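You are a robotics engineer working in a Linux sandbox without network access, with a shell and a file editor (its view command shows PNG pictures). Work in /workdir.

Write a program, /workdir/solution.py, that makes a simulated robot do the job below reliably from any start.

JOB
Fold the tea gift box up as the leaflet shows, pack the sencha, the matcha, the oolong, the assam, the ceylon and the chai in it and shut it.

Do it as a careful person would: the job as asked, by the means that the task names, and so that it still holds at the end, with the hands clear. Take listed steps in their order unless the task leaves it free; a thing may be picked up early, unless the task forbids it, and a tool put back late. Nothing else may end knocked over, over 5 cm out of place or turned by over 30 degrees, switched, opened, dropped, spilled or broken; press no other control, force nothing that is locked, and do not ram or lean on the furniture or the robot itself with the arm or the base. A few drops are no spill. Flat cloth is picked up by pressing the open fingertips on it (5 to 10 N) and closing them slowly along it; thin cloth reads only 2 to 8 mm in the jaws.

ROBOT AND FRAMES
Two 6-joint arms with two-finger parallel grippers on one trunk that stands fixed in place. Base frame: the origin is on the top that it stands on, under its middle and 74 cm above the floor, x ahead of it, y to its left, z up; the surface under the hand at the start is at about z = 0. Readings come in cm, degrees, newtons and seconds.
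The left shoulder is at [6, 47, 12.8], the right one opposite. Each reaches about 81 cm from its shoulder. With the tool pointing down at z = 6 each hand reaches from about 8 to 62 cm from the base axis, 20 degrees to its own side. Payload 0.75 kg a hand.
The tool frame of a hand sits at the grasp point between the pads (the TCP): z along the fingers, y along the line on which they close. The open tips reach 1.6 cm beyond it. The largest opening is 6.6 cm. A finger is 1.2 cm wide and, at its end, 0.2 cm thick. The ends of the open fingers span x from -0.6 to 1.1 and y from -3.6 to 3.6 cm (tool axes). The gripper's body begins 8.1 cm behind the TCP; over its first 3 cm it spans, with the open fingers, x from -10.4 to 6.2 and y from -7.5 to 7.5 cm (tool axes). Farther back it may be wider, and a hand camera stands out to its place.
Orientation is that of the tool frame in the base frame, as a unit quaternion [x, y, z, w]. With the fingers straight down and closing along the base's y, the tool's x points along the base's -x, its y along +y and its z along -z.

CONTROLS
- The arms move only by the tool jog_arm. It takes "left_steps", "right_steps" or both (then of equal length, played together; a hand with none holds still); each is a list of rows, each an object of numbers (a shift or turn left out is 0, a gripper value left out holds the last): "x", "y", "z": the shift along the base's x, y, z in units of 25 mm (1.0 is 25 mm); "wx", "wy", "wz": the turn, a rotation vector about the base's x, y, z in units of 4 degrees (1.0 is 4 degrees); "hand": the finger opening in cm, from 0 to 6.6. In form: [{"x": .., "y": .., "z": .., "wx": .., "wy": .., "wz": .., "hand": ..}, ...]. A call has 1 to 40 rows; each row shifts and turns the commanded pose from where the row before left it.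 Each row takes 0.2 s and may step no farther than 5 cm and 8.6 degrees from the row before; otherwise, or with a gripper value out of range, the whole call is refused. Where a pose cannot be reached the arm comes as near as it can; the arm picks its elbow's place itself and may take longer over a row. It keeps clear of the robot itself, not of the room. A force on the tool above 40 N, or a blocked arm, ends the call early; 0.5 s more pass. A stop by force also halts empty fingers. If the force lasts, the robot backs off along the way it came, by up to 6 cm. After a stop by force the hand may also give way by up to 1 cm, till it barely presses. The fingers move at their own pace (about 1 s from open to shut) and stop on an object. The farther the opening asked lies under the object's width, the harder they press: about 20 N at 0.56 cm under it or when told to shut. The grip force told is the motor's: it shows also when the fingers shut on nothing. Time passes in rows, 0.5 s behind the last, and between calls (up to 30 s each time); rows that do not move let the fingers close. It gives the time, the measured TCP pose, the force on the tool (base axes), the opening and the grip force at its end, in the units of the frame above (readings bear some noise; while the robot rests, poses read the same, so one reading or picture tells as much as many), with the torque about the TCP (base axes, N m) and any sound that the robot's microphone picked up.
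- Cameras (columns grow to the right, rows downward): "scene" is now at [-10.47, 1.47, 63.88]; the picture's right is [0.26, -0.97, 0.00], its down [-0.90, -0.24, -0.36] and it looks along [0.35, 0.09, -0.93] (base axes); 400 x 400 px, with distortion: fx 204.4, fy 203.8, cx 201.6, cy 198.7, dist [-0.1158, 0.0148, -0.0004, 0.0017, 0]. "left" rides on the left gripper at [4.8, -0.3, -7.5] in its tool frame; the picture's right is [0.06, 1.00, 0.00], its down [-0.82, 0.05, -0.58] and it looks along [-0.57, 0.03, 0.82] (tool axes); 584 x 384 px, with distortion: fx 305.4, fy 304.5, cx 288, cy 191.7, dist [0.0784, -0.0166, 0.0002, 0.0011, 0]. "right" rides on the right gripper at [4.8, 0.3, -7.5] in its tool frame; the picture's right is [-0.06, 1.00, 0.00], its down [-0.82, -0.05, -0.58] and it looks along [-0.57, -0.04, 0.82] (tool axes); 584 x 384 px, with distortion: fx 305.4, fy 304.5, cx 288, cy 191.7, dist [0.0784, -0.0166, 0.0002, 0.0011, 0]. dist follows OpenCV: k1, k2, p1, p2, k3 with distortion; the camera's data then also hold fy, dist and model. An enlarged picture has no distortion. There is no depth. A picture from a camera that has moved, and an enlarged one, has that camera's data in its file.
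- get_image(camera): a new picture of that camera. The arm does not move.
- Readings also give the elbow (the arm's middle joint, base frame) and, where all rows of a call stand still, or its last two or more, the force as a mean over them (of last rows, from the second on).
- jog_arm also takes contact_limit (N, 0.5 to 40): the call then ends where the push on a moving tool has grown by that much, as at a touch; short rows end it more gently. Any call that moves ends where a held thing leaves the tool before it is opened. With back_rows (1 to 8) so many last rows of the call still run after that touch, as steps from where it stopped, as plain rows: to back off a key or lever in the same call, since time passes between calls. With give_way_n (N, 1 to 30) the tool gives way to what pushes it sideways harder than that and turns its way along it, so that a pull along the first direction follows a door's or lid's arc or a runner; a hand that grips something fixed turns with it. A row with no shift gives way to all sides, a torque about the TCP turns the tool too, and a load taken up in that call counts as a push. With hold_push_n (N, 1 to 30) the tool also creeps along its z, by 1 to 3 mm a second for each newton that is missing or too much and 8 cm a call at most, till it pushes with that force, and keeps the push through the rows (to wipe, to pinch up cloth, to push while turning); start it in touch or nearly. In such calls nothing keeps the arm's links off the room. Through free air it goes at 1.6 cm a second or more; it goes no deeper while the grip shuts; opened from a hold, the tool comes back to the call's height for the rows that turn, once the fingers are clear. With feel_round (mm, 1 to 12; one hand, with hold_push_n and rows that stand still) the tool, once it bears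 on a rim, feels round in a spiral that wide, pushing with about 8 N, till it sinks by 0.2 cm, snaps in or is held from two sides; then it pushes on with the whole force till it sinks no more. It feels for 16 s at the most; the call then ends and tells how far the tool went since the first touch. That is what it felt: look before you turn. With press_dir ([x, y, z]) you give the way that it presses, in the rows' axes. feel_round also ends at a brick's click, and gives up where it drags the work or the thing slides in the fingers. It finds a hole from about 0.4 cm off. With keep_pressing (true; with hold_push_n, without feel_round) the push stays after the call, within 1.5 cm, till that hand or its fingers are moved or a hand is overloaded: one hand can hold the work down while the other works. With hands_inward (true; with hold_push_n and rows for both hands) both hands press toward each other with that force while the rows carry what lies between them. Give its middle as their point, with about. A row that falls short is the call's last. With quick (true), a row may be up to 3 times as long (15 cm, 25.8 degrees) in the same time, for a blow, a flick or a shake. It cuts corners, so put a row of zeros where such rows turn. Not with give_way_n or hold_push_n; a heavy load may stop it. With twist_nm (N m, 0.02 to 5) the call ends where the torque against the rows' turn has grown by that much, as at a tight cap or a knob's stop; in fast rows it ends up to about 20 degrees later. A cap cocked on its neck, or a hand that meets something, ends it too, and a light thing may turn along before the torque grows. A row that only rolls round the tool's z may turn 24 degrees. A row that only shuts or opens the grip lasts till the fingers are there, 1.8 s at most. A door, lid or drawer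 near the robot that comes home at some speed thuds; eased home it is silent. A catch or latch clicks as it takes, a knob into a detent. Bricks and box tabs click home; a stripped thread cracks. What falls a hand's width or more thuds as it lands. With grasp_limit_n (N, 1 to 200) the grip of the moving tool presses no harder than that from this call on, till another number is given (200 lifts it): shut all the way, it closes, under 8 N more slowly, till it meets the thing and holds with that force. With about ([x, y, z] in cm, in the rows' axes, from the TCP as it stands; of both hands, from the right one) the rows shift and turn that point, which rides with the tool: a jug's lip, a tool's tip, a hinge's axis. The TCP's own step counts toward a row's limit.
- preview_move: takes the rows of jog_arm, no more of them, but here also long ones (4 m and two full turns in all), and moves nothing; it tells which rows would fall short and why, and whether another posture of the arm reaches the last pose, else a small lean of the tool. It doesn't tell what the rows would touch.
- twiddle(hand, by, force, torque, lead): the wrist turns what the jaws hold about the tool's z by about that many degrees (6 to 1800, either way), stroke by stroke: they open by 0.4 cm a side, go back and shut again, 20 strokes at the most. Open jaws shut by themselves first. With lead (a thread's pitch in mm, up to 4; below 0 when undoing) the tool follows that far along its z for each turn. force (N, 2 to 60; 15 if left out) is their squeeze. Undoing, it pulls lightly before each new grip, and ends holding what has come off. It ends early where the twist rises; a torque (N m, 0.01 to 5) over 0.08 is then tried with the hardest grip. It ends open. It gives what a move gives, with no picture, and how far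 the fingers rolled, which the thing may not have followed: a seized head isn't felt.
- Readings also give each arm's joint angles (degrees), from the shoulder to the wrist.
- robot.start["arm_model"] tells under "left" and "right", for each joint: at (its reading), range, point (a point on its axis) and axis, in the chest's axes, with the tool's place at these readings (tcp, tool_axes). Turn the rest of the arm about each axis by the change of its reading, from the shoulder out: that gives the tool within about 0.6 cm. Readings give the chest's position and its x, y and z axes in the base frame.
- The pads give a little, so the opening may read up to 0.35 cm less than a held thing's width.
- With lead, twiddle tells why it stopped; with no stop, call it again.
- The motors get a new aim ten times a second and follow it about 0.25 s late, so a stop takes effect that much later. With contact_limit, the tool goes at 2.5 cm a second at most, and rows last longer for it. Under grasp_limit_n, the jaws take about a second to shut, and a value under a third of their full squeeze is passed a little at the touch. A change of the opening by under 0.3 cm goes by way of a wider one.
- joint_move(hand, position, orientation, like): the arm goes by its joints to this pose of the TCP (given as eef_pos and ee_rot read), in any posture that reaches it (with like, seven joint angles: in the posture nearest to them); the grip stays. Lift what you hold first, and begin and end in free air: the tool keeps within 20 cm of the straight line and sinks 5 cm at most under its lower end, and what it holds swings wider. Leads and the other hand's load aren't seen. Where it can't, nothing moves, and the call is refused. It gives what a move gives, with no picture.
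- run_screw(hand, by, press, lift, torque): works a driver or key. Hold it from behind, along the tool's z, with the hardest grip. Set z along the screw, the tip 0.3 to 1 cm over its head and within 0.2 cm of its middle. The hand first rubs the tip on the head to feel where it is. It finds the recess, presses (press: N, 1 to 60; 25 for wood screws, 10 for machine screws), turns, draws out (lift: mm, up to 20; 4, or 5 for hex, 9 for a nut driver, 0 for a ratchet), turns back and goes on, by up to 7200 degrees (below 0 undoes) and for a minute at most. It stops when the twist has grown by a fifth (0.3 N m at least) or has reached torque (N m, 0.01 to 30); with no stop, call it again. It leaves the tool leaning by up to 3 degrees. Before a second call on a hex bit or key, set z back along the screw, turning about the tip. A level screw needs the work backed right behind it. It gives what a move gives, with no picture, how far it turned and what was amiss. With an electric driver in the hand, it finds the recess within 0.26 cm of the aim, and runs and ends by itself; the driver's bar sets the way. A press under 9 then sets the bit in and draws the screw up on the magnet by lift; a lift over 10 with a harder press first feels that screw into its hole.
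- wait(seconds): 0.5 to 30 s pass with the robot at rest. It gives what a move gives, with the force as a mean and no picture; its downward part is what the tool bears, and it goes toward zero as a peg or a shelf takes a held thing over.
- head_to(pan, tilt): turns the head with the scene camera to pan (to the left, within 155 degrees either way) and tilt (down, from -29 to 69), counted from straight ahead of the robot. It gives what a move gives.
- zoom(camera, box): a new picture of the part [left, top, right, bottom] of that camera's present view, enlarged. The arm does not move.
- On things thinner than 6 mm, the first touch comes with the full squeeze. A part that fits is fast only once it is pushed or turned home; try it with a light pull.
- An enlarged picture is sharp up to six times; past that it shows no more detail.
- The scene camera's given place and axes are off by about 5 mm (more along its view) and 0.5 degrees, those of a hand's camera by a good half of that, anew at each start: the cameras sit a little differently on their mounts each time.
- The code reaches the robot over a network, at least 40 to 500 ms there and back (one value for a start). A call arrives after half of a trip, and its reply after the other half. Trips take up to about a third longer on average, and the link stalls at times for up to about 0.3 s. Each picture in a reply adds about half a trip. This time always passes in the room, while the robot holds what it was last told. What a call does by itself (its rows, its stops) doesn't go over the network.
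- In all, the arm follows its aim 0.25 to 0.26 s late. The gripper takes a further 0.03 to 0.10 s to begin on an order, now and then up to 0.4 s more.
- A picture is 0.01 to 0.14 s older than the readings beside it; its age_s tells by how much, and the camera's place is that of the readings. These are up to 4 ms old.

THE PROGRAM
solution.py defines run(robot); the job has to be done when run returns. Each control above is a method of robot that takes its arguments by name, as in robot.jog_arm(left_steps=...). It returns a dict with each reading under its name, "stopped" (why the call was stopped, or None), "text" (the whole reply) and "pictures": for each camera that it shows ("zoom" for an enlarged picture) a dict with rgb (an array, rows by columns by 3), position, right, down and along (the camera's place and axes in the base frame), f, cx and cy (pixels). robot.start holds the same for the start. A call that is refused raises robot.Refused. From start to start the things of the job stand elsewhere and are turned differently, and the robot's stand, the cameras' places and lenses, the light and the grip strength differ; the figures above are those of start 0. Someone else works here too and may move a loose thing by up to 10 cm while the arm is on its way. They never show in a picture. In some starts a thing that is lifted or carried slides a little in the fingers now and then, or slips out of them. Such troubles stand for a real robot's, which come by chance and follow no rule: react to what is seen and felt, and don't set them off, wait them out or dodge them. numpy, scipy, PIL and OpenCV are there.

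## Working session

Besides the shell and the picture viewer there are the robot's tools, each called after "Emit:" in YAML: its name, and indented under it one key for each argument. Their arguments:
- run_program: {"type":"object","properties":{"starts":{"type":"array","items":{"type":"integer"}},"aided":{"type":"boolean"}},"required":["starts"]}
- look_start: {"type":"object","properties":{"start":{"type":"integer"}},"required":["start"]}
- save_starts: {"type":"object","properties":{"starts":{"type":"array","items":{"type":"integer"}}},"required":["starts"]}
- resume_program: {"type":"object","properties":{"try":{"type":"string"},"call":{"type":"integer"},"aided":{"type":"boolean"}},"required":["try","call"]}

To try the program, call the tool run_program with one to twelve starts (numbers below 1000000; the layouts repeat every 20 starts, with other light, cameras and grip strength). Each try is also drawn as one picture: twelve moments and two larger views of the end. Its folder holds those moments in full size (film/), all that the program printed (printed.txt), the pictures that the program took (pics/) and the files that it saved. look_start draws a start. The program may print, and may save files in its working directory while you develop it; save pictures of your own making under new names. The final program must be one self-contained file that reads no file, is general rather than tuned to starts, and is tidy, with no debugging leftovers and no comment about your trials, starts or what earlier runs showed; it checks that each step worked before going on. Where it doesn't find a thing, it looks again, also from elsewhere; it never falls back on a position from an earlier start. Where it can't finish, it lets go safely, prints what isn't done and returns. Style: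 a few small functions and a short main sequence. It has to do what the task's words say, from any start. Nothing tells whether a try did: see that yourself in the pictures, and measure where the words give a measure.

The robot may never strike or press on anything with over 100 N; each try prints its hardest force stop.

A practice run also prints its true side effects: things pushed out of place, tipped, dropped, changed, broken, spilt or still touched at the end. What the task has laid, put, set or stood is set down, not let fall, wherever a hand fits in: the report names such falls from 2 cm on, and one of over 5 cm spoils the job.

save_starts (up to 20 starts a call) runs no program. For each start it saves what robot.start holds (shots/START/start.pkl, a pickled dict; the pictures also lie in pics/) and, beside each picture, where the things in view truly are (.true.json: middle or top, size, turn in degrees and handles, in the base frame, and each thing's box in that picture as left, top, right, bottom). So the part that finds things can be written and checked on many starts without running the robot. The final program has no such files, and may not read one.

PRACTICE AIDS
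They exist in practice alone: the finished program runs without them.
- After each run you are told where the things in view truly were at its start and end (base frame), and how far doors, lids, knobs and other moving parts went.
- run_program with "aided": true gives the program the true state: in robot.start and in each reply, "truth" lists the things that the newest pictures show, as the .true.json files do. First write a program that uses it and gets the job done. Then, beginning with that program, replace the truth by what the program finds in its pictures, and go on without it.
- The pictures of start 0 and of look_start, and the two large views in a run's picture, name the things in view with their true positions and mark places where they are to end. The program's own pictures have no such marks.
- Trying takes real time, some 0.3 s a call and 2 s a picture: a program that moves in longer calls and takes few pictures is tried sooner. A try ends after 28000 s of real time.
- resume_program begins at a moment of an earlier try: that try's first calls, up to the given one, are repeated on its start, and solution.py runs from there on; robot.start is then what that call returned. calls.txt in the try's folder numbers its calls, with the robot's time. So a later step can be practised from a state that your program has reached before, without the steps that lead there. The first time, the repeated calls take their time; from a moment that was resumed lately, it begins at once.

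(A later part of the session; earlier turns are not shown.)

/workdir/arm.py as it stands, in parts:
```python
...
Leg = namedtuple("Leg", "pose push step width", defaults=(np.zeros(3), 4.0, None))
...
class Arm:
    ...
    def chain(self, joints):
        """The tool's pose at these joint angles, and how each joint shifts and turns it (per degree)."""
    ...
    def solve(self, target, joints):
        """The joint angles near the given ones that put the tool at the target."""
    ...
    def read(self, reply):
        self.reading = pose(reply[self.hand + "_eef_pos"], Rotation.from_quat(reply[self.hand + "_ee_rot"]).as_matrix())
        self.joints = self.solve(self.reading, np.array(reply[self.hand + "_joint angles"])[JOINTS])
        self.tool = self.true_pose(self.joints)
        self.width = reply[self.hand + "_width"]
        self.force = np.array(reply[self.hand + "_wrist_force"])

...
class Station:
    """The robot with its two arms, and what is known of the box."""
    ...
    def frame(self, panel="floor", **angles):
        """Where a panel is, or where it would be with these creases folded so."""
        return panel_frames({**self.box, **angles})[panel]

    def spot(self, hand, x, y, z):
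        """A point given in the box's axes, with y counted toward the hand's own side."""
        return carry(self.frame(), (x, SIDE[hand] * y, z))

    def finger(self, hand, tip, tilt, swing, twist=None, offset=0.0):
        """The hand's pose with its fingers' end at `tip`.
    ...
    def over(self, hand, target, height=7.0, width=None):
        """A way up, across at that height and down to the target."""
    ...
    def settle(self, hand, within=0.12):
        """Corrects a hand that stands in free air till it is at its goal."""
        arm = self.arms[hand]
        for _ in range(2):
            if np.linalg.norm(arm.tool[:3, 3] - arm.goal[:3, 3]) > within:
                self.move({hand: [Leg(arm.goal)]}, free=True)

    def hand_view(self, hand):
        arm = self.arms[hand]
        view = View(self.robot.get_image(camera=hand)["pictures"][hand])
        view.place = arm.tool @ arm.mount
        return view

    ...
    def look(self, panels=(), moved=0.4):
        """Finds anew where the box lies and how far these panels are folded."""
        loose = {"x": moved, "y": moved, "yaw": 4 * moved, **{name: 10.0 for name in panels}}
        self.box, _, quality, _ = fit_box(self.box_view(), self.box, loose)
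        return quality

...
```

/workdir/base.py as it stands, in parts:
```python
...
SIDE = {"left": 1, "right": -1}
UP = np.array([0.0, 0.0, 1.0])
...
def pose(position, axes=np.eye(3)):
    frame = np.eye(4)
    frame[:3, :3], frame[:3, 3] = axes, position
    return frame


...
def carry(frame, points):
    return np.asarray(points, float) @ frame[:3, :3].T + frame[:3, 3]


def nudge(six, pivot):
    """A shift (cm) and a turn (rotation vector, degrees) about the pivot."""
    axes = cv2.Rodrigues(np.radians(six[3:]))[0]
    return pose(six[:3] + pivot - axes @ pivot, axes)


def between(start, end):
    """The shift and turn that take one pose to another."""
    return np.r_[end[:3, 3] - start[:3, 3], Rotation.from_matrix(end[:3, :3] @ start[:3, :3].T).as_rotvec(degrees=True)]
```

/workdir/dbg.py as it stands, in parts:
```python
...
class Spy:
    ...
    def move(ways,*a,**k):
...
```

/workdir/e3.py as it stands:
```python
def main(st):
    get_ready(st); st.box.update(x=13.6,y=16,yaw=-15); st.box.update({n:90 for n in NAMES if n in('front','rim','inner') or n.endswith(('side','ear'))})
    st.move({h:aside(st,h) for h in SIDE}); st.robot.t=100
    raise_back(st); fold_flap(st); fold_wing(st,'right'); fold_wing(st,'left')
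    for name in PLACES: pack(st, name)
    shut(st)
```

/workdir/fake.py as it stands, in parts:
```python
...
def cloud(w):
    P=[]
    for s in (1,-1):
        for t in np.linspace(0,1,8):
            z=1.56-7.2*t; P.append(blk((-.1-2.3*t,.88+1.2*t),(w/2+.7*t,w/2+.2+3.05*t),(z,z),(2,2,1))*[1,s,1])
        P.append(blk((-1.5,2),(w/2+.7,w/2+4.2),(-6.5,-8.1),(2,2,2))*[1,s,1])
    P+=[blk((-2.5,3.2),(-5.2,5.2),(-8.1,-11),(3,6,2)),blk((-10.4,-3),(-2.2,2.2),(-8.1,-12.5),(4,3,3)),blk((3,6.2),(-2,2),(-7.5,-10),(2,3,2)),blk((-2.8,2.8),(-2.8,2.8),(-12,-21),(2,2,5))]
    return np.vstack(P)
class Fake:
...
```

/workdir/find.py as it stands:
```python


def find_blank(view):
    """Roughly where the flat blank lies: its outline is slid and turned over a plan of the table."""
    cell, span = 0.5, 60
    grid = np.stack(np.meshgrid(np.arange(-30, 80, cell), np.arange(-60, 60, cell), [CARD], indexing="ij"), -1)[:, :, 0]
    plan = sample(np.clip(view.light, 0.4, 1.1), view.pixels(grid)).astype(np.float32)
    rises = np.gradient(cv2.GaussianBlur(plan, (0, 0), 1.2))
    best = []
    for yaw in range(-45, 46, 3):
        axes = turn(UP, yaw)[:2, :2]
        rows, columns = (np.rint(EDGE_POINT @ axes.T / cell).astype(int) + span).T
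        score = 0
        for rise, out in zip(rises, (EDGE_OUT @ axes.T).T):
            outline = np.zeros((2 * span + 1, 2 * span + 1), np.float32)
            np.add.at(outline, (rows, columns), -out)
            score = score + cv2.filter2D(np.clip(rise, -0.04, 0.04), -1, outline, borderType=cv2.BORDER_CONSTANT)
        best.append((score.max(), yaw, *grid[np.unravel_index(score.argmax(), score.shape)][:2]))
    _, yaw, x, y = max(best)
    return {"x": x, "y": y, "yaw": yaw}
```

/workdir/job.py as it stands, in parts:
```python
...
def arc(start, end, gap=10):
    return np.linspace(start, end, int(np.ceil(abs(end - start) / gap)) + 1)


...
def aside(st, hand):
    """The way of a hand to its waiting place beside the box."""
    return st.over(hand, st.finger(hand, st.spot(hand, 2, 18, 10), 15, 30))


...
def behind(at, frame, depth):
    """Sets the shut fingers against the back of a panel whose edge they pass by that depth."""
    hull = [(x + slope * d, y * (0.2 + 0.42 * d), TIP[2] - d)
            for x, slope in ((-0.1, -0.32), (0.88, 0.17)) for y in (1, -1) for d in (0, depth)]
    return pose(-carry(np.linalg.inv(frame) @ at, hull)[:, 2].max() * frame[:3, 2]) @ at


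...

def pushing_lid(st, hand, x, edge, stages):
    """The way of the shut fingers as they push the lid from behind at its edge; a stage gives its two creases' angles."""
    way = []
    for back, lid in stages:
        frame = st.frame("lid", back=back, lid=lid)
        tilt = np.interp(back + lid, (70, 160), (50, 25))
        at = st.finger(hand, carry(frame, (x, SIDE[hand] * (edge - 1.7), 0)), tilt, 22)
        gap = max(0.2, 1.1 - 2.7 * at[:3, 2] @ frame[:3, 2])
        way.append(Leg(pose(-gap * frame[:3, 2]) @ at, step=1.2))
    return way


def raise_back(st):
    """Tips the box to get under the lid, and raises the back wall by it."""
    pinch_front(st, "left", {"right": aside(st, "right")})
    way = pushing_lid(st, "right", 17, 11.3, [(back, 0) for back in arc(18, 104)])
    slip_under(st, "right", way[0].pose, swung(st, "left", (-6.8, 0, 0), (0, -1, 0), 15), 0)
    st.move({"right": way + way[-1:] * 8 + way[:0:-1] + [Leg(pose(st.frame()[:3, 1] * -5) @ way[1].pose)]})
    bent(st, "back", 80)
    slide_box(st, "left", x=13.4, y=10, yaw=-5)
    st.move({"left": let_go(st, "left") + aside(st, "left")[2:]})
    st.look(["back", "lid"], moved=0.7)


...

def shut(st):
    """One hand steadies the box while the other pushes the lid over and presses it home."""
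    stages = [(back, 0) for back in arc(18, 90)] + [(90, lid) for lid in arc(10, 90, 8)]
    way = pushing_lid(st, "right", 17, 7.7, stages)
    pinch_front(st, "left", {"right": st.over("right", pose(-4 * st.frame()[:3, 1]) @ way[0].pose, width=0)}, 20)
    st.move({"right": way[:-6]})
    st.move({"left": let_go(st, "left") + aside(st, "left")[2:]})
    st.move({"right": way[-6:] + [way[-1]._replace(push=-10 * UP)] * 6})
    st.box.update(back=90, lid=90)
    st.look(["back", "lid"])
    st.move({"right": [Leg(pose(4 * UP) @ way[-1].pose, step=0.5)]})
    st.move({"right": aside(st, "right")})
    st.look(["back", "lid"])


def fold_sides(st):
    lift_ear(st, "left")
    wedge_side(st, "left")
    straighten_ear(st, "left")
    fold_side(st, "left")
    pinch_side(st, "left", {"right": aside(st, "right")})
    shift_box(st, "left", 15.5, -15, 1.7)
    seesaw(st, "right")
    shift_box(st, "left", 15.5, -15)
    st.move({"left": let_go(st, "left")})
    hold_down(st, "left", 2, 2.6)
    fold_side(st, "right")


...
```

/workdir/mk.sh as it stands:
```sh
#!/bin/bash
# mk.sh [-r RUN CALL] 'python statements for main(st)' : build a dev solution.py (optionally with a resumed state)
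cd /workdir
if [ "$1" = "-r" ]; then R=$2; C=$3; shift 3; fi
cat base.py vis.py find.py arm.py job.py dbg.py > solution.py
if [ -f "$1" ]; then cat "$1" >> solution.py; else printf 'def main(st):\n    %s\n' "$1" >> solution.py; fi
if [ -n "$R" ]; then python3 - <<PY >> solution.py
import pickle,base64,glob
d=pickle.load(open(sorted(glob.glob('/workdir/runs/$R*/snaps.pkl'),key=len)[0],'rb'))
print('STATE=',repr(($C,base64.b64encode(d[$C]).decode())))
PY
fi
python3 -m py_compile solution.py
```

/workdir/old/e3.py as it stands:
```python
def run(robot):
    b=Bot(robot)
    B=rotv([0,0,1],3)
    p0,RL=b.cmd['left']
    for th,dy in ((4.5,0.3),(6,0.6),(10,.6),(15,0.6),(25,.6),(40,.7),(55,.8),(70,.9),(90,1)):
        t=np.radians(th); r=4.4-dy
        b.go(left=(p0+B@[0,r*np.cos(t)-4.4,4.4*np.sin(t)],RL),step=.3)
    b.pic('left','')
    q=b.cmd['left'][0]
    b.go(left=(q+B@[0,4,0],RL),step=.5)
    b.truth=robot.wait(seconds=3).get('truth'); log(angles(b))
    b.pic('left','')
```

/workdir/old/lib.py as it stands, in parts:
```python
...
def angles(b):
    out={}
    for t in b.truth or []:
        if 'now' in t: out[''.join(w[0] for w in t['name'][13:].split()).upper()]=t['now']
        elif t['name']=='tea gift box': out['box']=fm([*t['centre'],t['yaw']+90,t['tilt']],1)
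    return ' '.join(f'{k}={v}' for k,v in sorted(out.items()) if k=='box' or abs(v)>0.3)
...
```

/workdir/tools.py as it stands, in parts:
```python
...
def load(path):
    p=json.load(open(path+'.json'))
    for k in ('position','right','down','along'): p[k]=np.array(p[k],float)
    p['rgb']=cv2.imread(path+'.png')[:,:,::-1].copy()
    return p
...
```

View /workdir/runs/056_start15/film.png

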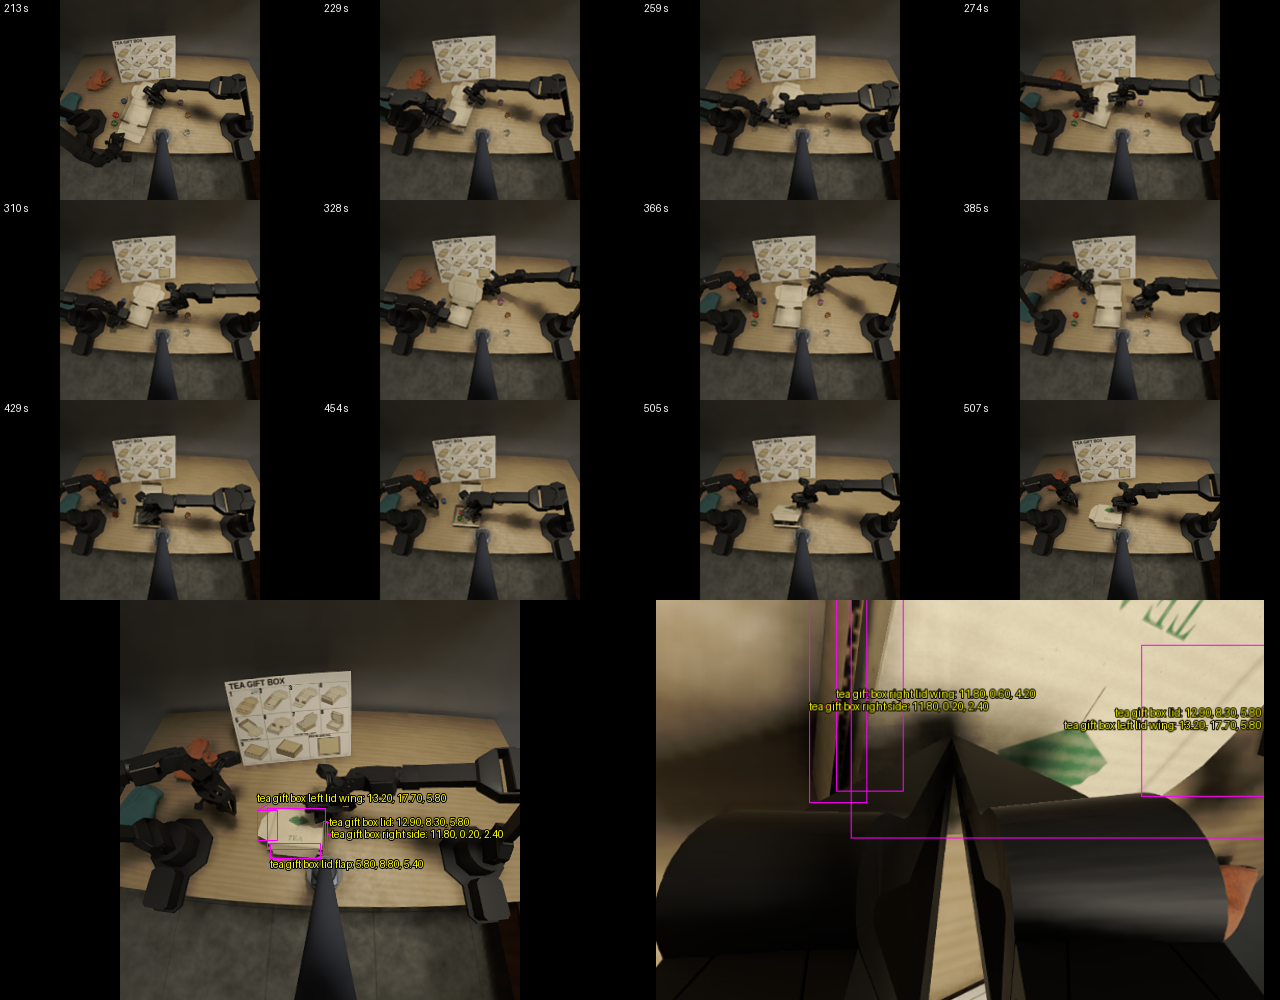

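```bash
cd /workdir
ls runs/056_start15/film runs/056_start15/pics | head -60
```

```text
runs/056_start15/film:
00_213s.png
01_229s.png
02_259s.png
03_274s.png
04_310s.png
05_328s.png
06_366s.png
07_385s.png
08_429s.png
09_454s.png
10_505s.png
11_507s.png

runs/056_start15/pics:
163_zoom.json
163_zoom.png
177_zoom.json
177_zoom.png
186_zoom.json
186_zoom.png
193_zoom.json
193_zoom.png
202_zoom.json
202_zoom.png
203_zoom.json
203_zoom.png
205_left.json
205_left.png
210_left.json
210_left.png
213_zoom.json
213_zoom.png
215_right.json
215_right.png
219_right.json
219_right.png
223_zoom.json
223_zoom.png
225_left.json
225_left.png
229_left.json
229_left.png
232_zoom.json
232_zoom.png
234_right.json
234_right.png
238_right.json
238_right.png
242_zoom.json
242_zoom.png
244_left.json
244_left.png
248_left.json
248_left.png
251_zoom.json
251_zoom.png
253_right.json
253_right.png
258_right.json
```

```bash
cd /workdir; python3 - <<'E'
s=open('job.py').read()
a=s.index('def shut'); b=s.index('def fold_sides')
s=s[:a]+'''def shut(st):
    """The right hand pushes the lid over. The left pins the front wall, and its slanting fingers guide the flap in."""
    stages = [(back, 0) for back in arc(18, 90)] + [(90, lid) for lid in (*arc(10, 82, 8), 90)]
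    way = pushing_lid(st, "right", 17.5, 7.7, stages)
    horn = st.finger("left", st.spot("left", -5.45, 3, 4.85), 42, -60)
    st.move({"left": st.over("left", pose(1.2 * UP) @ horn, width=0),
             "right": st.over("right", pose(-4 * st.frame()[:3, 1] + 0.5 * UP) @ way[0].pose, width=0)}, free=True)
    st.settle("left")
    st.move({"left": [Leg(horn, step=0.6), Leg(horn, -9 * UP)]})
    st.move({"right": way[:-1]})
    st.hand_view("left")
    st.move({"left": [Leg(pose(0.2 * UP) @ horn), Leg(pose(-4 * horn[:3, 2]) @ horn, step=1)]})
    st.move({"right": way[-1:] + [way[-1]._replace(push=-10 * UP)] * 10})
    st.box.update(back=90, lid=90)
    st.look(["back", "lid"])
    st.move({"right": [Leg(pose(4 * UP) @ way[-1].pose, step=0.5)]})
    st.move({hand: aside(st, hand) for hand in SIDE})
    st.look(["back", "lid"])


'''+s[b:]
open('job.py','w').write(s)
E
./mk.sh e3.py; python3 fake.py 15 7 4 | grep -v -- "\(sencha\|matcha\|oolong\|assam\|ceylon\|chai\) -1\.[23];$" | grep -v "fold_\|pack"
```

```text
start 15
  shut:926 right jump -22.5; left limit 0.0;
  shut:929 left limit 0.0;
  shut:932 left limit 0.0;
  shut:937 left limit 0.0;
time 244 []
start 7
  shut:926 right jump -22.3; left limit 0.0;
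  shut:929 left limit 0.0;
  shut:932 left limit 0.0;
  shut:937 left limit 0.0;
time 244 []
start 4
  shut:926 right jump -22.4; left limit 0.0;
  shut:929 left limit 0.0;
  shut:932 left limit 0.0;
  shut:937 left limit 0.0;
time 243 []
```

```bash
cd /workdir; cat lab.py | head -30; cat > /tmp/t.py <<'E'
import sys; sys.path.insert(0,'/workdir')
import pickle,numpy as np, solution as S, fake as Fk
np.set_printoptions(precision=0,suppress=True)
f=Fk.Fake(S,15); st=S.Station(f); st.box.update(x=12.4,y=9.5,yaw=-3)
a=st.arms['left']
for tilt,swing,twist in ((42,-60,-60),(42,-45,-45),(42,-30,-30),(-42,90,90),(-42,120,120),(-42,135,135),(42,-60,0),(42,-75,15),(42,-90,0),(42,-45,0),(42,-60,30)):
    q=a.solve(st.finger('left',st.spot('left',2,18,10),15,30),a.joints)
    T0=a.chain(q)[0]; T=st.finger('left',st.spot('left',-5.45,3,4.85),tilt,swing,twist)
    d=S.between(T0,T)
    for t in np.linspace(0,1,20): q=a.solve(S.nudge(d*t,T0[:3,3])@T0,q)
    P=S.carry(T,Fk.cloud(0)); t=np.clip(P[:,2]/60,0,1); B=S.carry(np.linalg.inv(st.frame()),P)[Fk.cloud(0)[:,2]<-3]
    m=np.abs(B[:,1])<8.5
    print(tilt,swing,twist,q,'miss %.1f'%np.abs(S.between(a.chain(q)[0],T)).max(),'pole %.1f'%(np.hypot(P[:,0]+14*t,P[:,1])-2.5).min(),'sweep %.1f'%np.hypot(B[m,0]-6.65,B[m,2]-4.65).min())
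E
python3 /tmp/t.py
```

```text
"""offline pose lab: from lab import *; st=station(1)"""
import sys,os; sys.path.insert(0,'/workdir'); os.makedirs('/tmp/f',exist_ok=True)
import solution as S, fake as Fk
from solution import *
os.chdir('/tmp/f')
def station(n,x=15,y=15,yaw=-15,**angles):
    f=Fk.Fake(S,n); st=Station(f); st.box.update({k:f.box[k] for k in('x','y','yaw')}); st.flat=st.frame()
    st.box.update(x=x,y=y,yaw=yaw); st.box.update({k.replace('_',' '):v for k,v in angles.items()}); st.f=f
    return st
def info(st,h,T,seed=None):
    a=st.arms[h]; q=a.joints if seed is None else seed
    if seed is None:
        v=T[:2,3]-a.points[0][:2]; az=np.degrees(np.arctan2(v[1],v[0])); best=None
        for q6 in(-120,0,120):
            q=a.solve(T,np.array([-a.side*az,0,100,0,80,q6])); e=np.abs(between(a.chain(q)[0],T)).max()+abs(q[3])/1e3
            if best is None or e<best[0]: best=(e,q)
        q=best[1]
    q=a.solve(T,q); e=np.abs(between(a.chain(q)[0],T)).max()
    P=carry(T,Fk.cloud(2)); t=np.clip(P[:,2]/60,0,1); pole=(np.hypot(P[:,0]+14*t,P[:,1])-np.where(P[:,2]<3,4.5,2.5)).min()
    B=carry(np.linalg.inv(st.flat),P); m=(np.abs(B[:,1])<21)&(B[:,2]<27); leaf=((26.5-B[m,0])*.81+B[m,2]*.59).min(initial=99)
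    return f"q {fm(q,0)} err {e:.1f} pole {pole:.1f} leaf {leaf:.1f} tcp {fm(T[:3,3],1)}"
42 -60 -60 [112.   3. 133. -57.  52. 175.] miss 25.6 pole 8.4 sweep 13.7
42 -45 -45 [109.  -3. 141. -66.  40. 175.] miss 20.9 pole 10.1 sweep 13.0
42 -30 -30 [103.  -8. 146. -75.  26. 175.] miss 15.4 pole 12.0 sweep 12.4
-42 90 90 [111.  15. 115. -42.  71.  40.] miss 0.0 pole 0.0 sweep 14.9
-42 120 120 [113.   4. 132. -57.  52.  29.] miss 0.0 pole 3.9 sweep 14.0
-42 135 135 [110.  -2. 139. -65.  41.  23.] miss 0.0 pole 6.7 sweep 13.5
42 -60 0 [112.   3. 133. -57.  52. 142.] miss 0.0 pole 9.1 sweep 13.7
42 -75 15 [112.   9. 124. -49.  62. 124.] miss 0.0 pole 7.6 sweep 14.4
42 -90 0 [111.  14. 116. -42.  71. 130.] miss 0.0 pole 5.6 sweep 15.0
42 -45 0 [109.  -3. 140. -65.  40. 149.] miss 0.0 pole 10.8 sweep 12.8
42 -60 30 [112.   3. 132. -57.  52. 119.] miss 0.0 pole 9.0 sweep 13.7
```

```bash
cd /workdir; sed -i 's/st.spot("left", -5.45, 3, 4.85), 42, -60)/st.spot("left", -5.8, 3.5, 5.13), 42, -80, 10)/' job.py; ./mk.sh e3.py; python3 fake.py 15 7 4 | grep -v -- "\(sencha\|matcha\|oolong\|assam\|ceylon\|chai\) -1\.[23];$" | grep -v "fold_\|pack"; ./mk.sh -r 056_start15 215 'st.move({"right":aside(st,"right")}); st.look(["back","flap"]); fine(3); shut(st)'
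```

```text
start 15
  shut:926 right jump -22.5;
time 242 []
start 7
  shut:926 right jump -22.3;
time 242 []
start 4
  shut:926 right jump -22.4;
time 241 []
```

Emit:
resume_program:
  try: "runs/056_start15"
  call: 215
  aided: true

```text
start 15: the program ran to its end; ended at 517 s after 20 calls; force stops 0; side effects: none; picture: runs/057_start15/film.png
truly, at the start (base frame, cm): tea gift box middle [16.7, 6.9, 0.2], turned -81.0 degrees; sencha middle [6.7, 29.8, 1.0], turned -87.0 degrees; tea gift box inside top [16.9, 7.0, 0.3], turned -81.0 degrees; matcha middle [3.1, -14.5, 1.0], turned -75.0 degrees; oolong middle [12.9, 30.8, 1.0], turned -99.0 degrees; assam middle [14.2, -16.1, 1.0], turned -87.0 degrees; ceylon middle [23.2, 27.3, 1.0], turned -66.0 degrees; chai middle [23.3, -11.9, 1.0], turned -90.0 degrees; tea gift box left lid wing middle [32.6, 19.0, 0.2], turned to 0.0 degrees (shut 90.0, open 0.0); orange t-shirt middle [41.0, 52.3, 2.2], its own corners (two of the hem, then the upper outer ends) [[38.7, 57.3, 0.3], [41.6, 51.9, 0.2], [34.8, 49.1, 0.1], [52.5, 56.7, 0.2]], the middle of its top edge [44.5, 47.8, 0.2], 22% lying open; tea gift box left back ear middle [23.8, 18.6, 0.2], turned to 0.0 degrees (shut 90.0, open 0.0); box leaflet middle [52.5, 12.7, 13.4], turned -81.0 degrees; tea gift box lid middle [33.9, 9.7, 0.2], turned to 0.0 degrees (shut 90.0, open 0.0); tea gift box lid flap middle [41.7, 11.0, 0.2], turned to -0.1 degrees (shut 90.0, open 0.0); tea gift box left side middle [15.1, 17.2, 0.2], turned to -0.0 degrees (shut 90.0, open 0.0); tea gift box back wall middle [25.6, 8.4, 0.2], turned to 0.0 degrees (shut 90.0, open 0.0)
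truly, at the end (base frame, cm): tea gift box middle [13.1, 8.3, 0.2], turned -101.0 degrees; sencha middle [12.6, 13.9, 1.3], turned -98.0 degrees; tea gift box inside top [13.2, 8.3, 0.3], turned -101.0 degrees; matcha middle [10.3, 4.5, 1.3], turned -82.0 degrees; oolong middle [16.5, 12.6, 1.3], turned -108.0 degrees; assam middle [14.2, 4.2, 1.3], turned -98.0 degrees; ceylon middle [11.1, 9.4, 1.3], turned -74.0 degrees; chai middle [15.3, 8.9, 1.3], turned -101.0 degrees; tea gift box right lid wing middle [18.7, -0.7, 9.8], turned to 84.9 degrees (shut 90.0, open 0.0); tea gift box left lid wing middle [21.6, 14.7, 9.8], turned to 84.2 degrees (shut 90.0, open 0.0); tea gift box right side middle [11.5, 0.3, 2.4], turned to 88.9 degrees (shut 90.0, open 0.0); tea gift box left side middle [14.6, 16.4, 2.4], turned to 88.9 degrees (shut 90.0, open 0.0); tea gift box right back ear middle [18.3, 1.6, 2.4], turned to 88.8 degrees (shut 90.0, open 0.0); tea gift box left back ear middle [20.4, 12.7, 2.4], turned to 88.8 degrees (shut 90.0, open 0.0); tea gift box right front ear middle [5.8, 4.3, 2.5], turned to 89.6 degrees (shut 90.0, open 0.0); tea gift box lid flap middle [19.6, 7.1, 16.8], turned to 50.6 degrees (shut 90.0, open 0.0)
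truly, parts that move: tea gift box left lid wing turns from 90 (shut) to 0 (open) degrees: 0 at the start, 0 to 84.3 on the way, 84.2 at the end; tea gift box left back ear turns from 90 (shut) to 0 (open) degrees: 0 at the start, 0 to 92.9 on the way, 88.8 at the end; tea gift box lid turns from 90 (shut) to 0 (open) degrees: 0 at the start, -0.4 to 86.3 on the way, 47.3 at the end; tea gift box lid flap turns from 90 (shut) to 0 (open) degrees: -0.1 at the start, -0.1 to 96.6 on the way, 50.6 at the end; tea gift box left side turns from 90 (shut) to 0 (open) degrees: -0 at the start, -0 to 89 on the way, 88.9 at the end; tea gift box back wall turns from 90 (shut) to 0 (open) degrees: 0 at the start, 0 to 39.2 on the way, 16.1 at the end; tea gift box right side turns from 90 (shut) to 0 (open) degrees: 88.8 at the start, 88.8 to 89 on the way, 88.9 at the end; tea gift box right back ear turns from 90 (shut) to 0 (open) degrees: 92.6 at the start, 88.4 to 92.6 on the way, 88.8 at the end
```

```bash
cd /workdir; cat runs/057*/log.txt
```

```text
#216 486s  r 1.9,-18.0,9.7 e -0.1,0.0,-0.3 F 3,7,-0 w4.4 | x=12.2 y=8.6 yaw=-1 RS=89 LS=89 RBE=88 LBE=86 RFE=90 LFE=90 RW=83 LW=84
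#217 look (158, 305)  | off x=0.2 yaw=-1 RBE=4 LBE=7 | unseen back=16 flap=87
#218 490s  l -5.4,3.8,5.9 e 0.4,0.3,-0.4 F 0,1,2 | r 17.7,-10.4,1.0 e -0.1,-0.4,-0.4 F 0,1,2 | rim=84 inner=95 front=89
#219 491s  l -5.5,3.6,5.9 e 0.3,0.1,-0.4 F -0,-1,1 | 
#220 492s  l -5.7,3.6,6.0 e 0.1,0.1,-0.4 F 1,-0,-0 | 
#221 494s . l -5.9,3.6,5.0 e -0.1,0.1,-0.1 F 1,-1,8 | 
#222 496s . r 16.3,-6.4,3.7 e -0.4,-0.4,-1.1 F 5,6,-4 | y=8.8 yaw=0
#223 498s . r 13.0,-6.3,8.3 e 0.2,-0.3,-0.9 F 6,6,-2 | x=12.5 y=9.0 yaw=1 lid=2
#224 500s . r 7.6,-6.2,10.3 e 0.4,-0.2,-0.7 F 5,7,-2 | yaw=2 lid=5
#225 501s . r 5.2,-6.0,10.3 e 1.0,-0.0,-0.2 F 4,2,-2 | x=12.1 y=8.7 yaw=-1 lid=17 RBE=90
#226 503s . r 2.7,-6.0,9.2 e 0.7,0.0,0.2 F -1,-7,1 | lid=44 flap=83
#227 504s . r 1.7,-5.8,7.6 e 1.0,0.2,0.9 F 1,-9,10 | RW=87 lid=62
#228 505s . r 1.6,-5.6,7.1 e 1.2,0.4,1.2 F 3,-0,13 | x=12.4 y=8.9 yaw=-3 flap=70 lid=67
#230 507s . l -8.4,3.9,8.3 e 0.0,-0.1,0.2 F -0,-1,-4 | x=12.8 y=8.6 yaw=-9 flap=53 lid=78
#231 510s . r 0.7,-6.0,5.1 e 0.4,-0.0,0.1 F 2,2,14 | lid=86 flap=24
#232 look (22, 118)  | off x=-0.6 y=0.2 yaw=7 RW=-4 RBE=-2 lid=-5 flap=63 | unseen back=77
#233 514s  r 0.5,-6.1,8.7 e 0.0,-0.1,-0.3 F 0,1,-2 | x=13.0 y=8.4 yaw=-11 flap=50 lid=68
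#234 517s  l 1.7,17.8,10.3 e -0.3,-0.2,0.3 F -3,2,-3 | r 2.1,-18.2,10.1 e 0.1,-0.2,0.1 F 0,3,-1 | RW=85 LBE=89 lid=47
#235 look (72, 135)  | off RW=2 LBE=-3 lid=36 | unseen back=78
```

```bash
cd /workdir
python3 - <<'E'
s=open('job.py').read()
a=s.index('def pushing_lid'); b=s.index('def raise_back')
s=s[:a]+'''def pushing_lid(st, edge, stages):
    """The way of the right hand as it pushes the lid from behind near that edge; a stage gives its two creases' angles."""
    way = []
    for back, lid in stages:
        frame = st.frame("lid", back=back, lid=lid)
        at = st.finger("right", carry(frame, (17.5, 1.7 - edge, 0)), np.interp(back + lid, (70, 160), (50, 25)), 22)
        way.append(Leg(behind(at, frame, 2.4), frame[:3, 2] * np.interp(back, (20, 90), (0, 2)), 1.2))
    return way


'''+s[b:]
s=s.replace('pushing_lid(st, "right", 17, 11.3, [','pushing_lid(st, 11.3, [').replace('arc(18, 104)','arc(18, 98)')
a=s.index('def shut'); b=s.index('def fold_sides')
s=s[:a]+'''def shut(st):
    """The right hand pushes the lid over. The left pins the front wall at first, then tucks the flap in."""
    def on_flap(lid, flap, depth):
        frame = st.frame("flap", back=90, lid=lid, flap=flap)
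        return Leg(behind(st.finger("left", carry(frame, (23.4 + depth, 2, 0)), 48, -80, 10), frame, 0), step=0.6)

    way = pushing_lid(st, 7.7, [(back, 0) for back in arc(18, 90)] + [(90, lid) for lid in arc(10, 52)])
    pin = st.finger("left", st.spot("left", -6.0, 3.5, 5.13), 42, -80, 10)
    st.move({"left": st.over("left", pose(1.2 * UP) @ pin, width=0),
             "right": st.over("right", pose(-4 * st.frame()[:3, 1] + 0.5 * UP) @ way[0].pose, width=0)}, free=True)
    st.settle("left")
    st.move({"left": [Leg(pin, step=0.6), Leg(pin, -9 * UP)]})
    st.move({"right": way})
    st.move({"left": [Leg(pose(-4 * pin[:3, 2]) @ pin, step=1.5), on_flap(62, 50, 2.4)]}, free=True)
    st.move({"right": pushing_lid(st, 7.7, [(90, 60)])})
    st.box.update(back=90, lid=60)
    st.look(["lid", "flap"])
    st.move({"left": [on_flap(60, flap, 2.3) for flap in arc(60, 113)]})
    st.look(["lid", "flap"])
    lids = arc(63, 78, 3)
    st.move({"left": [on_flap(lid, 113, np.interp(lid, (63, 78), (2.3, 1.6))) for lid in lids],
             "right": pushing_lid(st, 7.7, [(90, lid) for lid in lids])})
    st.look(["lid", "flap"])
    st.move({"right": pushing_lid(st, 7.7, [(90, 82)])})
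    st.move({"left": [Leg(pose(-4 * pin[:3, 2]) @ st.arms["left"].goal, step=1)]})
    home = pushing_lid(st, 7.7, [(90, 90)])[0]
    st.move({"right": [home._replace(step=0.3)] + [home._replace(push=-8 * UP)] * 10})
    st.box.update(back=90, lid=90, flap=90)
    st.look(["back", "lid"])
    st.move({"right": [Leg(pose(4 * UP) @ home.pose, step=0.5)]})
    st.move({hand: aside(st, hand) for hand in SIDE})
    st.look(["back", "lid"])
    st.robot.wait(seconds=10)
    st.look(["back", "lid"])


'''+s[b:]
open('job.py','w').write(s)
E
./mk.sh e3.py; python3 fake.py 15 7 4 | grep -v -- "\(sencha\|matcha\|oolong\|assam\|ceylon\|chai\) -1\.[23];$" | grep -v "fold_\|pack"; ./mk.sh -r 056_start15 215 'st.move({"right":aside(st,"right")}); st.look(["back","flap"]); shut(st)'
```

```text
start 15
  shut:927 right jump -22.5;
time 253 []
start 7
  shut:927 right jump -22.3;
time 253 []
start 4
  shut:927 right jump -22.4;
time 252 []
```

Emit:
resume_program:
  try: "runs/056_start15"
  call: 215
  aided: true

```text
start 15: the program ran to its end; ended at 536 s after 23 calls; force stops 0; side effects: none; picture: runs/058_start15/film.png
truly, at the start (base frame, cm): tea gift box middle [16.7, 6.9, 0.2], turned -81.0 degrees; sencha middle [6.7, 29.8, 1.0], turned -87.0 degrees; tea gift box inside top [16.9, 7.0, 0.3], turned -81.0 degrees; matcha middle [3.1, -14.5, 1.0], turned -75.0 degrees; oolong middle [12.9, 30.8, 1.0], turned -99.0 degrees; assam middle [14.2, -16.1, 1.0], turned -87.0 degrees; ceylon middle [23.2, 27.3, 1.0], turned -66.0 degrees; chai middle [23.3, -11.9, 1.0], turned -90.0 degrees; tea gift box left lid wing middle [32.6, 19.0, 0.2], turned to 0.0 degrees (shut 90.0, open 0.0); orange t-shirt middle [41.0, 52.3, 2.2], its own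 corners (two of the hem, then the upper outer ends) [[38.7, 57.3, 0.3], [41.6, 51.9, 0.2], [34.8, 49.1, 0.1], [52.5, 56.7, 0.2]], the middle of its top edge [44.5, 47.8, 0.2], 22% lying open; tea gift box left back ear middle [23.8, 18.6, 0.2], turned to 0.0 degrees (shut 90.0, open 0.0); box leaflet middle [52.5, 12.7, 13.4], turned -81.0 degrees; tea gift box lid middle [33.9, 9.7, 0.2], turned to 0.0 degrees (shut 90.0, open 0.0); tea gift box lid flap middle [41.7, 11.0, 0.2], turned to -0.1 degrees (shut 90.0, open 0.0); tea gift box left side middle [15.1, 17.2, 0.2], turned to -0.0 degrees (shut 90.0, open 0.0); tea gift box back wall middle [25.6, 8.4, 0.2], turned to 0.0 degrees (shut 90.0, open 0.0)
truly, at the end (base frame, cm): tea gift box middle [12.6, 8.9, 0.2], turned -97.0 degrees; sencha middle [11.4, 13.9, 1.3], turned -94.0 degrees; tea gift box inside top [12.7, 8.9, 0.3], turned -97.0 degrees; matcha middle [9.9, 4.7, 1.3], turned -79.0 degrees; oolong middle [15.4, 12.9, 1.3], turned -103.0 degrees; assam middle [13.9, 4.6, 1.3], turned -94.0 degrees; ceylon middle [10.3, 9.5, 1.3], turned -70.0 degrees; chai middle [14.5, 9.2, 1.3], turned -97.0 degrees; tea gift box right lid wing middle [19.7, 0.2, 10.0], turned to 84.9 degrees (shut 90.0, open 0.0); tea gift box left lid wing middle [21.6, 15.8, 10.0], turned to 84.2 degrees (shut 90.0, open 0.0); tea gift box right side middle [11.6, 0.8, 2.4], turned to 88.9 degrees (shut 90.0, open 0.0); tea gift box left side middle [13.5, 17.1, 2.4], turned to 88.9 degrees (shut 90.0, open 0.0); tea gift box right back ear middle [18.2, 2.6, 2.4], turned to 90.1 degrees (shut 90.0, open 0.0); tea gift box left back ear middle [19.5, 13.8, 2.4], turned to 90.1 degrees (shut 90.0, open 0.0); tea gift box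 left front ear middle [6.9, 15.0, 2.5], turned to 89.6 degrees (shut 90.0, open 0.0); tea gift box right front ear middle [5.6, 4.4, 2.5], turned to 89.6 degrees (shut 90.0, open 0.0)
truly, parts that move: tea gift box left lid wing turns from 90 (shut) to 0 (open) degrees: 0 at the start, 0 to 84.2 on the way, 84.2 at the end; tea gift box left back ear turns from 90 (shut) to 0 (open) degrees: 0 at the start, 0 to 90.1 on the way, 90.1 at the end; tea gift box lid turns from 90 (shut) to 0 (open) degrees: 0 at the start, -0.4 to 73.9 on the way, 62.7 at the end; tea gift box lid flap turns from 90 (shut) to 0 (open) degrees: -0.1 at the start, -0.1 to 99.9 on the way, 83.3 at the end; tea gift box left side turns from 90 (shut) to 0 (open) degrees: -0 at the start, -0 to 88.9 on the way, 88.9 at the end; tea gift box back wall turns from 90 (shut) to 0 (open) degrees: 0 at the start, 0 to 16.1 on the way, 16.1 at the end; tea gift box wall top turns from 90 (shut) to 0 (open) degrees: 84.1 at the start, 84.1 to 84.7 on the way, 84.7 at the end; tea gift box right back ear turns from 90 (shut) to 0 (open) degrees: 88.4 at the start, 88.4 to 90.1 on the way, 90.1 at the end
```

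```bash
cd /workdir; cat runs/058*/log.txt
```

```text
#216 486s  r 1.9,-18.0,9.7 e -0.1,0.0,-0.3 F 3,7,-0 w4.4 | x=12.2 y=8.6 yaw=-1 RS=89 LS=89 RBE=88 LBE=86 LFE=90 RW=83 LW=84 rim=84
#217 look (152, 305)  | off yaw=-1 RBE=4 LBE=7 | unseen back=16 flap=84
#218 490s  l -5.6,3.8,6.0 e 0.4,0.3,-0.4 F -0,0,2 | r 17.8,-10.4,1.2 e -0.0,-0.4,-0.3 F 1,1,2 | inner=95 front=89 flap=83
#219 491s  l -5.7,3.7,6.0 e 0.3,0.2,-0.3 F -0,-0,1 | 
#220 492s  l -5.8,3.7,6.1 e 0.2,0.2,-0.3 F 0,3,0 | 
#221 494s  l -6.1,3.6,4.9 e -0.1,0.1,-0.3 F -0,-2,7 | 
#222 500s  r 2.2,-6.1,8.7 e 0.3,-0.1,-0.2 F 0,-4,2 | y=8.8 RW=86 lid=51
#223 503s  l -6.5,1.7,10.1 e 0.0,-0.3,0.3 F 2,5,-0 | x=12.0 yaw=-2 RBE=90
#224 504s  r 1.6,-6.0,8.1 e 0.2,-0.0,-0.1 F 1,-5,2 | lid=58
#225 look (40, 112)  | off x=0.5 y=0.2 yaw=1 flap=3 RW=-3 lid=9 RBE=-2 | unseen 
#226 507s  l -5.0,1.9,8.5 e -0.3,-0.1,-0.0 F -3,1,2 | flap=100
#227 look (34, 104)  | off y=-0.5 flap=-15 lid=-18 | unseen 
#228 510s  l -5.7,1.9,5.6 e -0.2,-0.1,0.1 F -2,-1,2 | r 1.1,-5.9,6.7 e 0.6,0.1,0.4 F 2,-5,11 | x=12.2 yaw=-3 flap=94 lid=72
#229 look (40, 119)  | off y=-0.1 flap=12 lid=-12 | unseen 
#230 512s  r 1.0,-5.8,6.7 e 0.6,0.2,0.9 F 2,-5,18 | y=9.1
#231 513s  l -8.4,2.1,8.4 e 0.0,0.0,-0.1 F -0,-1,-4 | flap=92
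#232 517s  r 1.1,-5.5,6.7 e 0.8,0.5,1.8 F 2,-3,27 | y=9.5 flap=91 lid=74
#233 look (44, 94)  | off x=0.6 lid=13 | unseen back=95
#234 521s  r 0.5,-6.7,8.4 e 0.0,-0.1,-0.4 F 1,1,-5 | x=12.5 y=9.0 yaw=-6 flap=83 lid=63
#235 524s  l 1.7,17.8,10.0 e -0.3,-0.2,-0.0 F -4,3,-2 | r 2.1,-18.1,9.9 e 0.1,-0.1,-0.1 F 2,6,-2 | yaw=-7 LBE=90 RFE=90
#236 look (67, 145)  | off x=-0.7 RW=2 LBE=-4 | unseen back=91 lid=70
#238 look (45, 117)  | off x=0.6 | unseen back=93 lid=72
```

```bash
cd /workdir; python3 - <<'E'
s=open('job.py').read()
s=s.replace('for flap in arc(60, 113)]})','for flap in arc(60, 128)]})').replace('on_flap(lid, 113, np.interp(lid, (63, 78), (2.3, 1.6)))','on_flap(lid, 132, np.interp(lid, (63, 78), (2.3, 1.7)))')
open('job.py','w').write(s)
E
./mk.sh -r 056_start15 215 'st.move({"right":aside(st,"right")}); st.look(["back","flap"]); shut(st)'
```

```text
(no output)
```

Emit:
resume_program:
  try: "runs/056_start15"
  call: 215
  aided: true

```text
start 15: the program ran to its end; ended at 536 s after 23 calls; force stops 0; side effects: none; picture: runs/059_start15/film.png
truly, at the start (base frame, cm): tea gift box middle [16.7, 6.9, 0.2], turned -81.0 degrees; sencha middle [6.7, 29.8, 1.0], turned -87.0 degrees; tea gift box inside top [16.9, 7.0, 0.3], turned -81.0 degrees; matcha middle [3.1, -14.5, 1.0], turned -75.0 degrees; oolong middle [12.9, 30.8, 1.0], turned -99.0 degrees; assam middle [14.2, -16.1, 1.0], turned -87.0 degrees; ceylon middle [23.2, 27.3, 1.0], turned -66.0 degrees; chai middle [23.3, -11.9, 1.0], turned -90.0 degrees; tea gift box left lid wing middle [32.6, 19.0, 0.2], turned to 0.0 degrees (shut 90.0, open 0.0); orange t-shirt middle [41.0, 52.3, 2.2], its own corners (two of the hem, then the upper outer ends)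 [[38.7, 57.3, 0.3], [41.6, 51.9, 0.2], [34.8, 49.1, 0.1], [52.5, 56.7, 0.2]], the middle of its top edge [44.5, 47.8, 0.2], 22% lying open; tea gift box left back ear middle [23.8, 18.6, 0.2], turned to 0.0 degrees (shut 90.0, open 0.0); box leaflet middle [52.5, 12.7, 13.4], turned -81.0 degrees; tea gift box lid middle [33.9, 9.7, 0.2], turned to 0.0 degrees (shut 90.0, open 0.0); tea gift box lid flap middle [41.7, 11.0, 0.2], turned to -0.1 degrees (shut 90.0, open 0.0); tea gift box left side middle [15.1, 17.2, 0.2], turned to -0.0 degrees (shut 90.0, open 0.0); tea gift box back wall middle [25.6, 8.4, 0.2], turned to 0.0 degrees (shut 90.0, open 0.0)
truly, at the end (base frame, cm): tea gift box middle [12.7, 8.4, 0.2], turned -96.0 degrees; sencha middle [11.4, 13.4, 1.3], turned -93.0 degrees; tea gift box inside top [12.8, 8.4, 0.3], turned -96.0 degrees; matcha middle [10.0, 4.2, 1.3], turned -78.0 degrees; oolong middle [15.4, 12.5, 1.3], turned -103.0 degrees; ceylon middle [10.4, 9.0, 1.3], turned -69.0 degrees; tea gift box left side middle [13.6, 16.5, 2.4], turned to 89.5 degrees (shut 90.0, open 0.0); tea gift box left lid wing middle [13.8, 16.1, 2.8], turned to 87.6 degrees (shut 90.0, open 0.0); tea gift box right lid wing middle [12.1, 0.7, 2.8], turned to 87.6 degrees (shut 90.0, open 0.0); tea gift box right side middle [11.7, 0.3, 2.4], turned to 89.5 degrees (shut 90.0, open 0.0); tea gift box right back ear middle [18.3, 2.1, 2.4], turned to 89.8 degrees (shut 90.0, open 0.0); tea gift box left back ear middle [19.6, 13.3, 2.4], turned to 89.9 degrees (shut 90.0, open 0.0); tea gift box left front ear middle [6.9, 14.4, 2.4], turned to 89.6 degrees (shut 90.0, open 0.0); tea gift box right front ear middle [5.8, 3.9, 2.4], turned to 89.6 degrees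 (shut 90.0, open 0.0); tea gift box lid middle [13.2, 8.4, 4.5], turned to 92.3 degrees (shut 90.0, open 0.0); tea gift box back wall middle [19.3, 7.7, 2.4], turned to 89.3 degrees (shut 90.0, open 0.0)
truly, parts that move: tea gift box left lid wing turns from 90 (shut) to 0 (open) degrees: 0 at the start, 0 to 87.6 on the way, 87.6 at the end; tea gift box left back ear turns from 90 (shut) to 0 (open) degrees: 0 at the start, 0 to 89.9 on the way, 89.9 at the end; tea gift box lid turns from 90 (shut) to 0 (open) degrees: 0 at the start, -0.4 to 92.5 on the way, 92.3 at the end; tea gift box lid flap turns from 90 (shut) to 0 (open) degrees: -0.1 at the start, -0.1 to 113.9 on the way, 87.8 at the end; tea gift box left side turns from 90 (shut) to 0 (open) degrees: -0 at the start, -0 to 89.5 on the way, 89.5 at the end; tea gift box back wall turns from 90 (shut) to 0 (open) degrees: 0 at the start, 0 to 89.3 on the way, 89.3 at the end; tea gift box wall top turns from 90 (shut) to 0 (open) degrees: 84.1 at the start, 84 to 84.1 on the way, 84 at the end; tea gift box right back ear turns from 90 (shut) to 0 (open) degrees: 88.4 at the start, 88.4 to 90.1 on the way, 89.8 at the end
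```

```bash
cd /workdir; tail -n +8 runs/059*/log.txt
```

```text
#223 502s  l -6.5,1.9,10.2 e 0.0,-0.1,0.3 F 1,5,-0 | yaw=-2 RBE=90
#224 503s  r 1.7,-6.0,8.1 e 0.3,-0.0,-0.1 F -0,-5,1 | lid=57
#225 look (44, 120)  | off y=0.1 flap=-9 RW=-3 lid=13 RBE=-2 | unseen 
#226 506s  l -4.5,1.9,8.3 e -0.3,-0.1,-0.1 F -4,-3,1 | flap=114
#227 look (37, 99)  | off x=0.3 flap=-29 lid=-16 | unseen 
#228 510s  l -5.3,2.1,5.4 e -0.2,0.1,-0.0 F -1,0,2 | r 0.9,-6.0,6.3 e 0.4,0.0,-0.0 F 2,0,5 | x=12.5 yaw=-5 flap=100 RW=87 lid=76
#229 look (30, 91)  | off x=-0.5 y=-0.3 flap=5 lid=-6 | unseen 
#230 512s  r 0.7,-6.0,5.7 e 0.3,0.0,-0.1 F 2,3,4 | yaw=-6 flap=96 lid=81
#231 513s  l -8.1,2.0,8.2 e 0.1,0.1,-0.2 F -1,-0,-4 | 
#232 517s  r 0.5,-6.2,4.5 e 0.2,-0.2,-0.4 F 2,2,10 | lid=92 RFE=90
#233 look (48, 115)  | off lid=-2 | unseen back=87
#234 520s  r 0.2,-6.0,8.5 e -0.1,-0.1,-0.4 F 1,1,-4 | x=12.7 y=8.4 flap=88
#235 524s  l 1.6,17.9,9.9 e -0.4,-0.1,-0.1 F -3,3,-2 | r 2.1,-18.0,10.0 e 0.1,-0.0,0.0 F 0,7,-1 | LW=88 LBE=90
#236 look (60, 94)  | off LW=-4 LBE=-4 | unseen back=91 lid=91
#238 look (58, 93)  | off  | unseen back=90 lid=92
```

```bash
cd /workdir
mkdir -p old/v059; cp *.py old/v059/; python3 -c "
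from PIL import Image
im=Image.open('runs/059_start15/film.png'); im.crop((0,600,1280,1000)).save('/tmp/a.png')"
```

```text
(no output)
```

View /tmp/a.png

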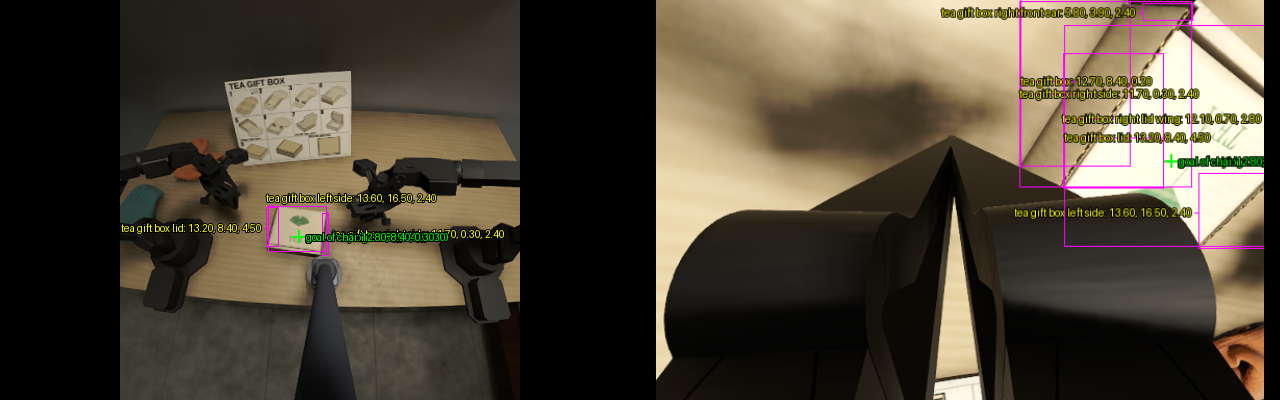

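```bash
cd /workdir; cat mont.py; python3 - <<'E'
import pickle,cv2,numpy as np
V=pickle.load(open('runs/056_start15/views.pkl','rb'))
print([(v['n'],v['kind'],v['rgb'].shape[:2]) for v in V])
sel=[v for v in V if v['n'] in (162,164,168,173,177,207,209,213)]
ims=[cv2.resize(v['rgb'],(int(v['rgb'].shape[1]*330/v['rgb'].shape[0]),330)) for v in sel]
rows=[np.hstack(ims[i:i+4]) for i in (0,4)]; w=max(r.shape[1] for r in rows)
cv2.imwrite('/tmp/a.png',np.vstack([np.pad(r,((0,0),(0,w-r.shape[1]),(0,0))) for r in rows])[...,::-1])
E
```

```text
import sys,cv2,glob,numpy as np
# usage: mont.py RUN cols height name... (numbers or globs)
run=sorted(glob.glob(f'/workdir/runs/{int(sys.argv[1]):03d}_*' if sys.argv[1].isdigit() else '/workdir/runs/'+sys.argv[1]+'*'))[0]
cols=int(sys.argv[2]); H=int(sys.argv[3]); fs=[]
for a in sys.argv[4:]:
    if a.isdigit(): fs+=sorted(glob.glob(f'{run}/pics/{int(a):03d}_*.png'))
    else: fs+=sorted(glob.glob(f'{run}/{a}'))
ims=[]
for f in fs:
    im=cv2.imread(f); im=cv2.resize(im,None,fx=H/im.shape[0],fy=H/im.shape[0],interpolation=cv2.INTER_CUBIC if H>im.shape[0] else cv2.INTER_AREA)
    im=(255*(im/255.)**0.7).astype(np.uint8)
    cv2.putText(im,f.split('/')[-1][:-4],(4,16),0,0.55,(0,255,255),1); ims.append(im)
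rows=[np.hstack(ims[i:i+cols]) for i in range(0,len(ims),cols)]
W=max(r.shape[1] for r in rows)
cv2.imwrite('/tmp/m0.png',np.vstack([np.pad(r,((0,0),(0,W-r.shape[1]),(0,0))) for r in rows]))
print(len(ims),'pics')
[(139, 'scene', (400, 400)), (147, 'scene', (400, 400)), (153, 'scene', (400, 400)), (161, 'scene', (400, 400)), (162, 'scene', (400, 400)), (164, 'left', (384, 584)), (168, 'left', (384, 584)), (171, 'scene', (400, 400)), (173, 'right', (384, 584)), (177, 'right', (384, 584)), (180, 'scene', (400, 400)), (182, 'left', (384, 584)), (186, 'left', (384, 584)), (189, 'scene', (400, 400)), (191, 'right', (384, 584)), (195, 'right', (384, 584)), (198, 'scene', (400, 400)), (200, 'left', (384, 584)), (204, 'left', (384, 584)), (207, 'scene', (400, 400)), (209, 'right', (384, 584)), (213, 'right', (384, 584))]
```

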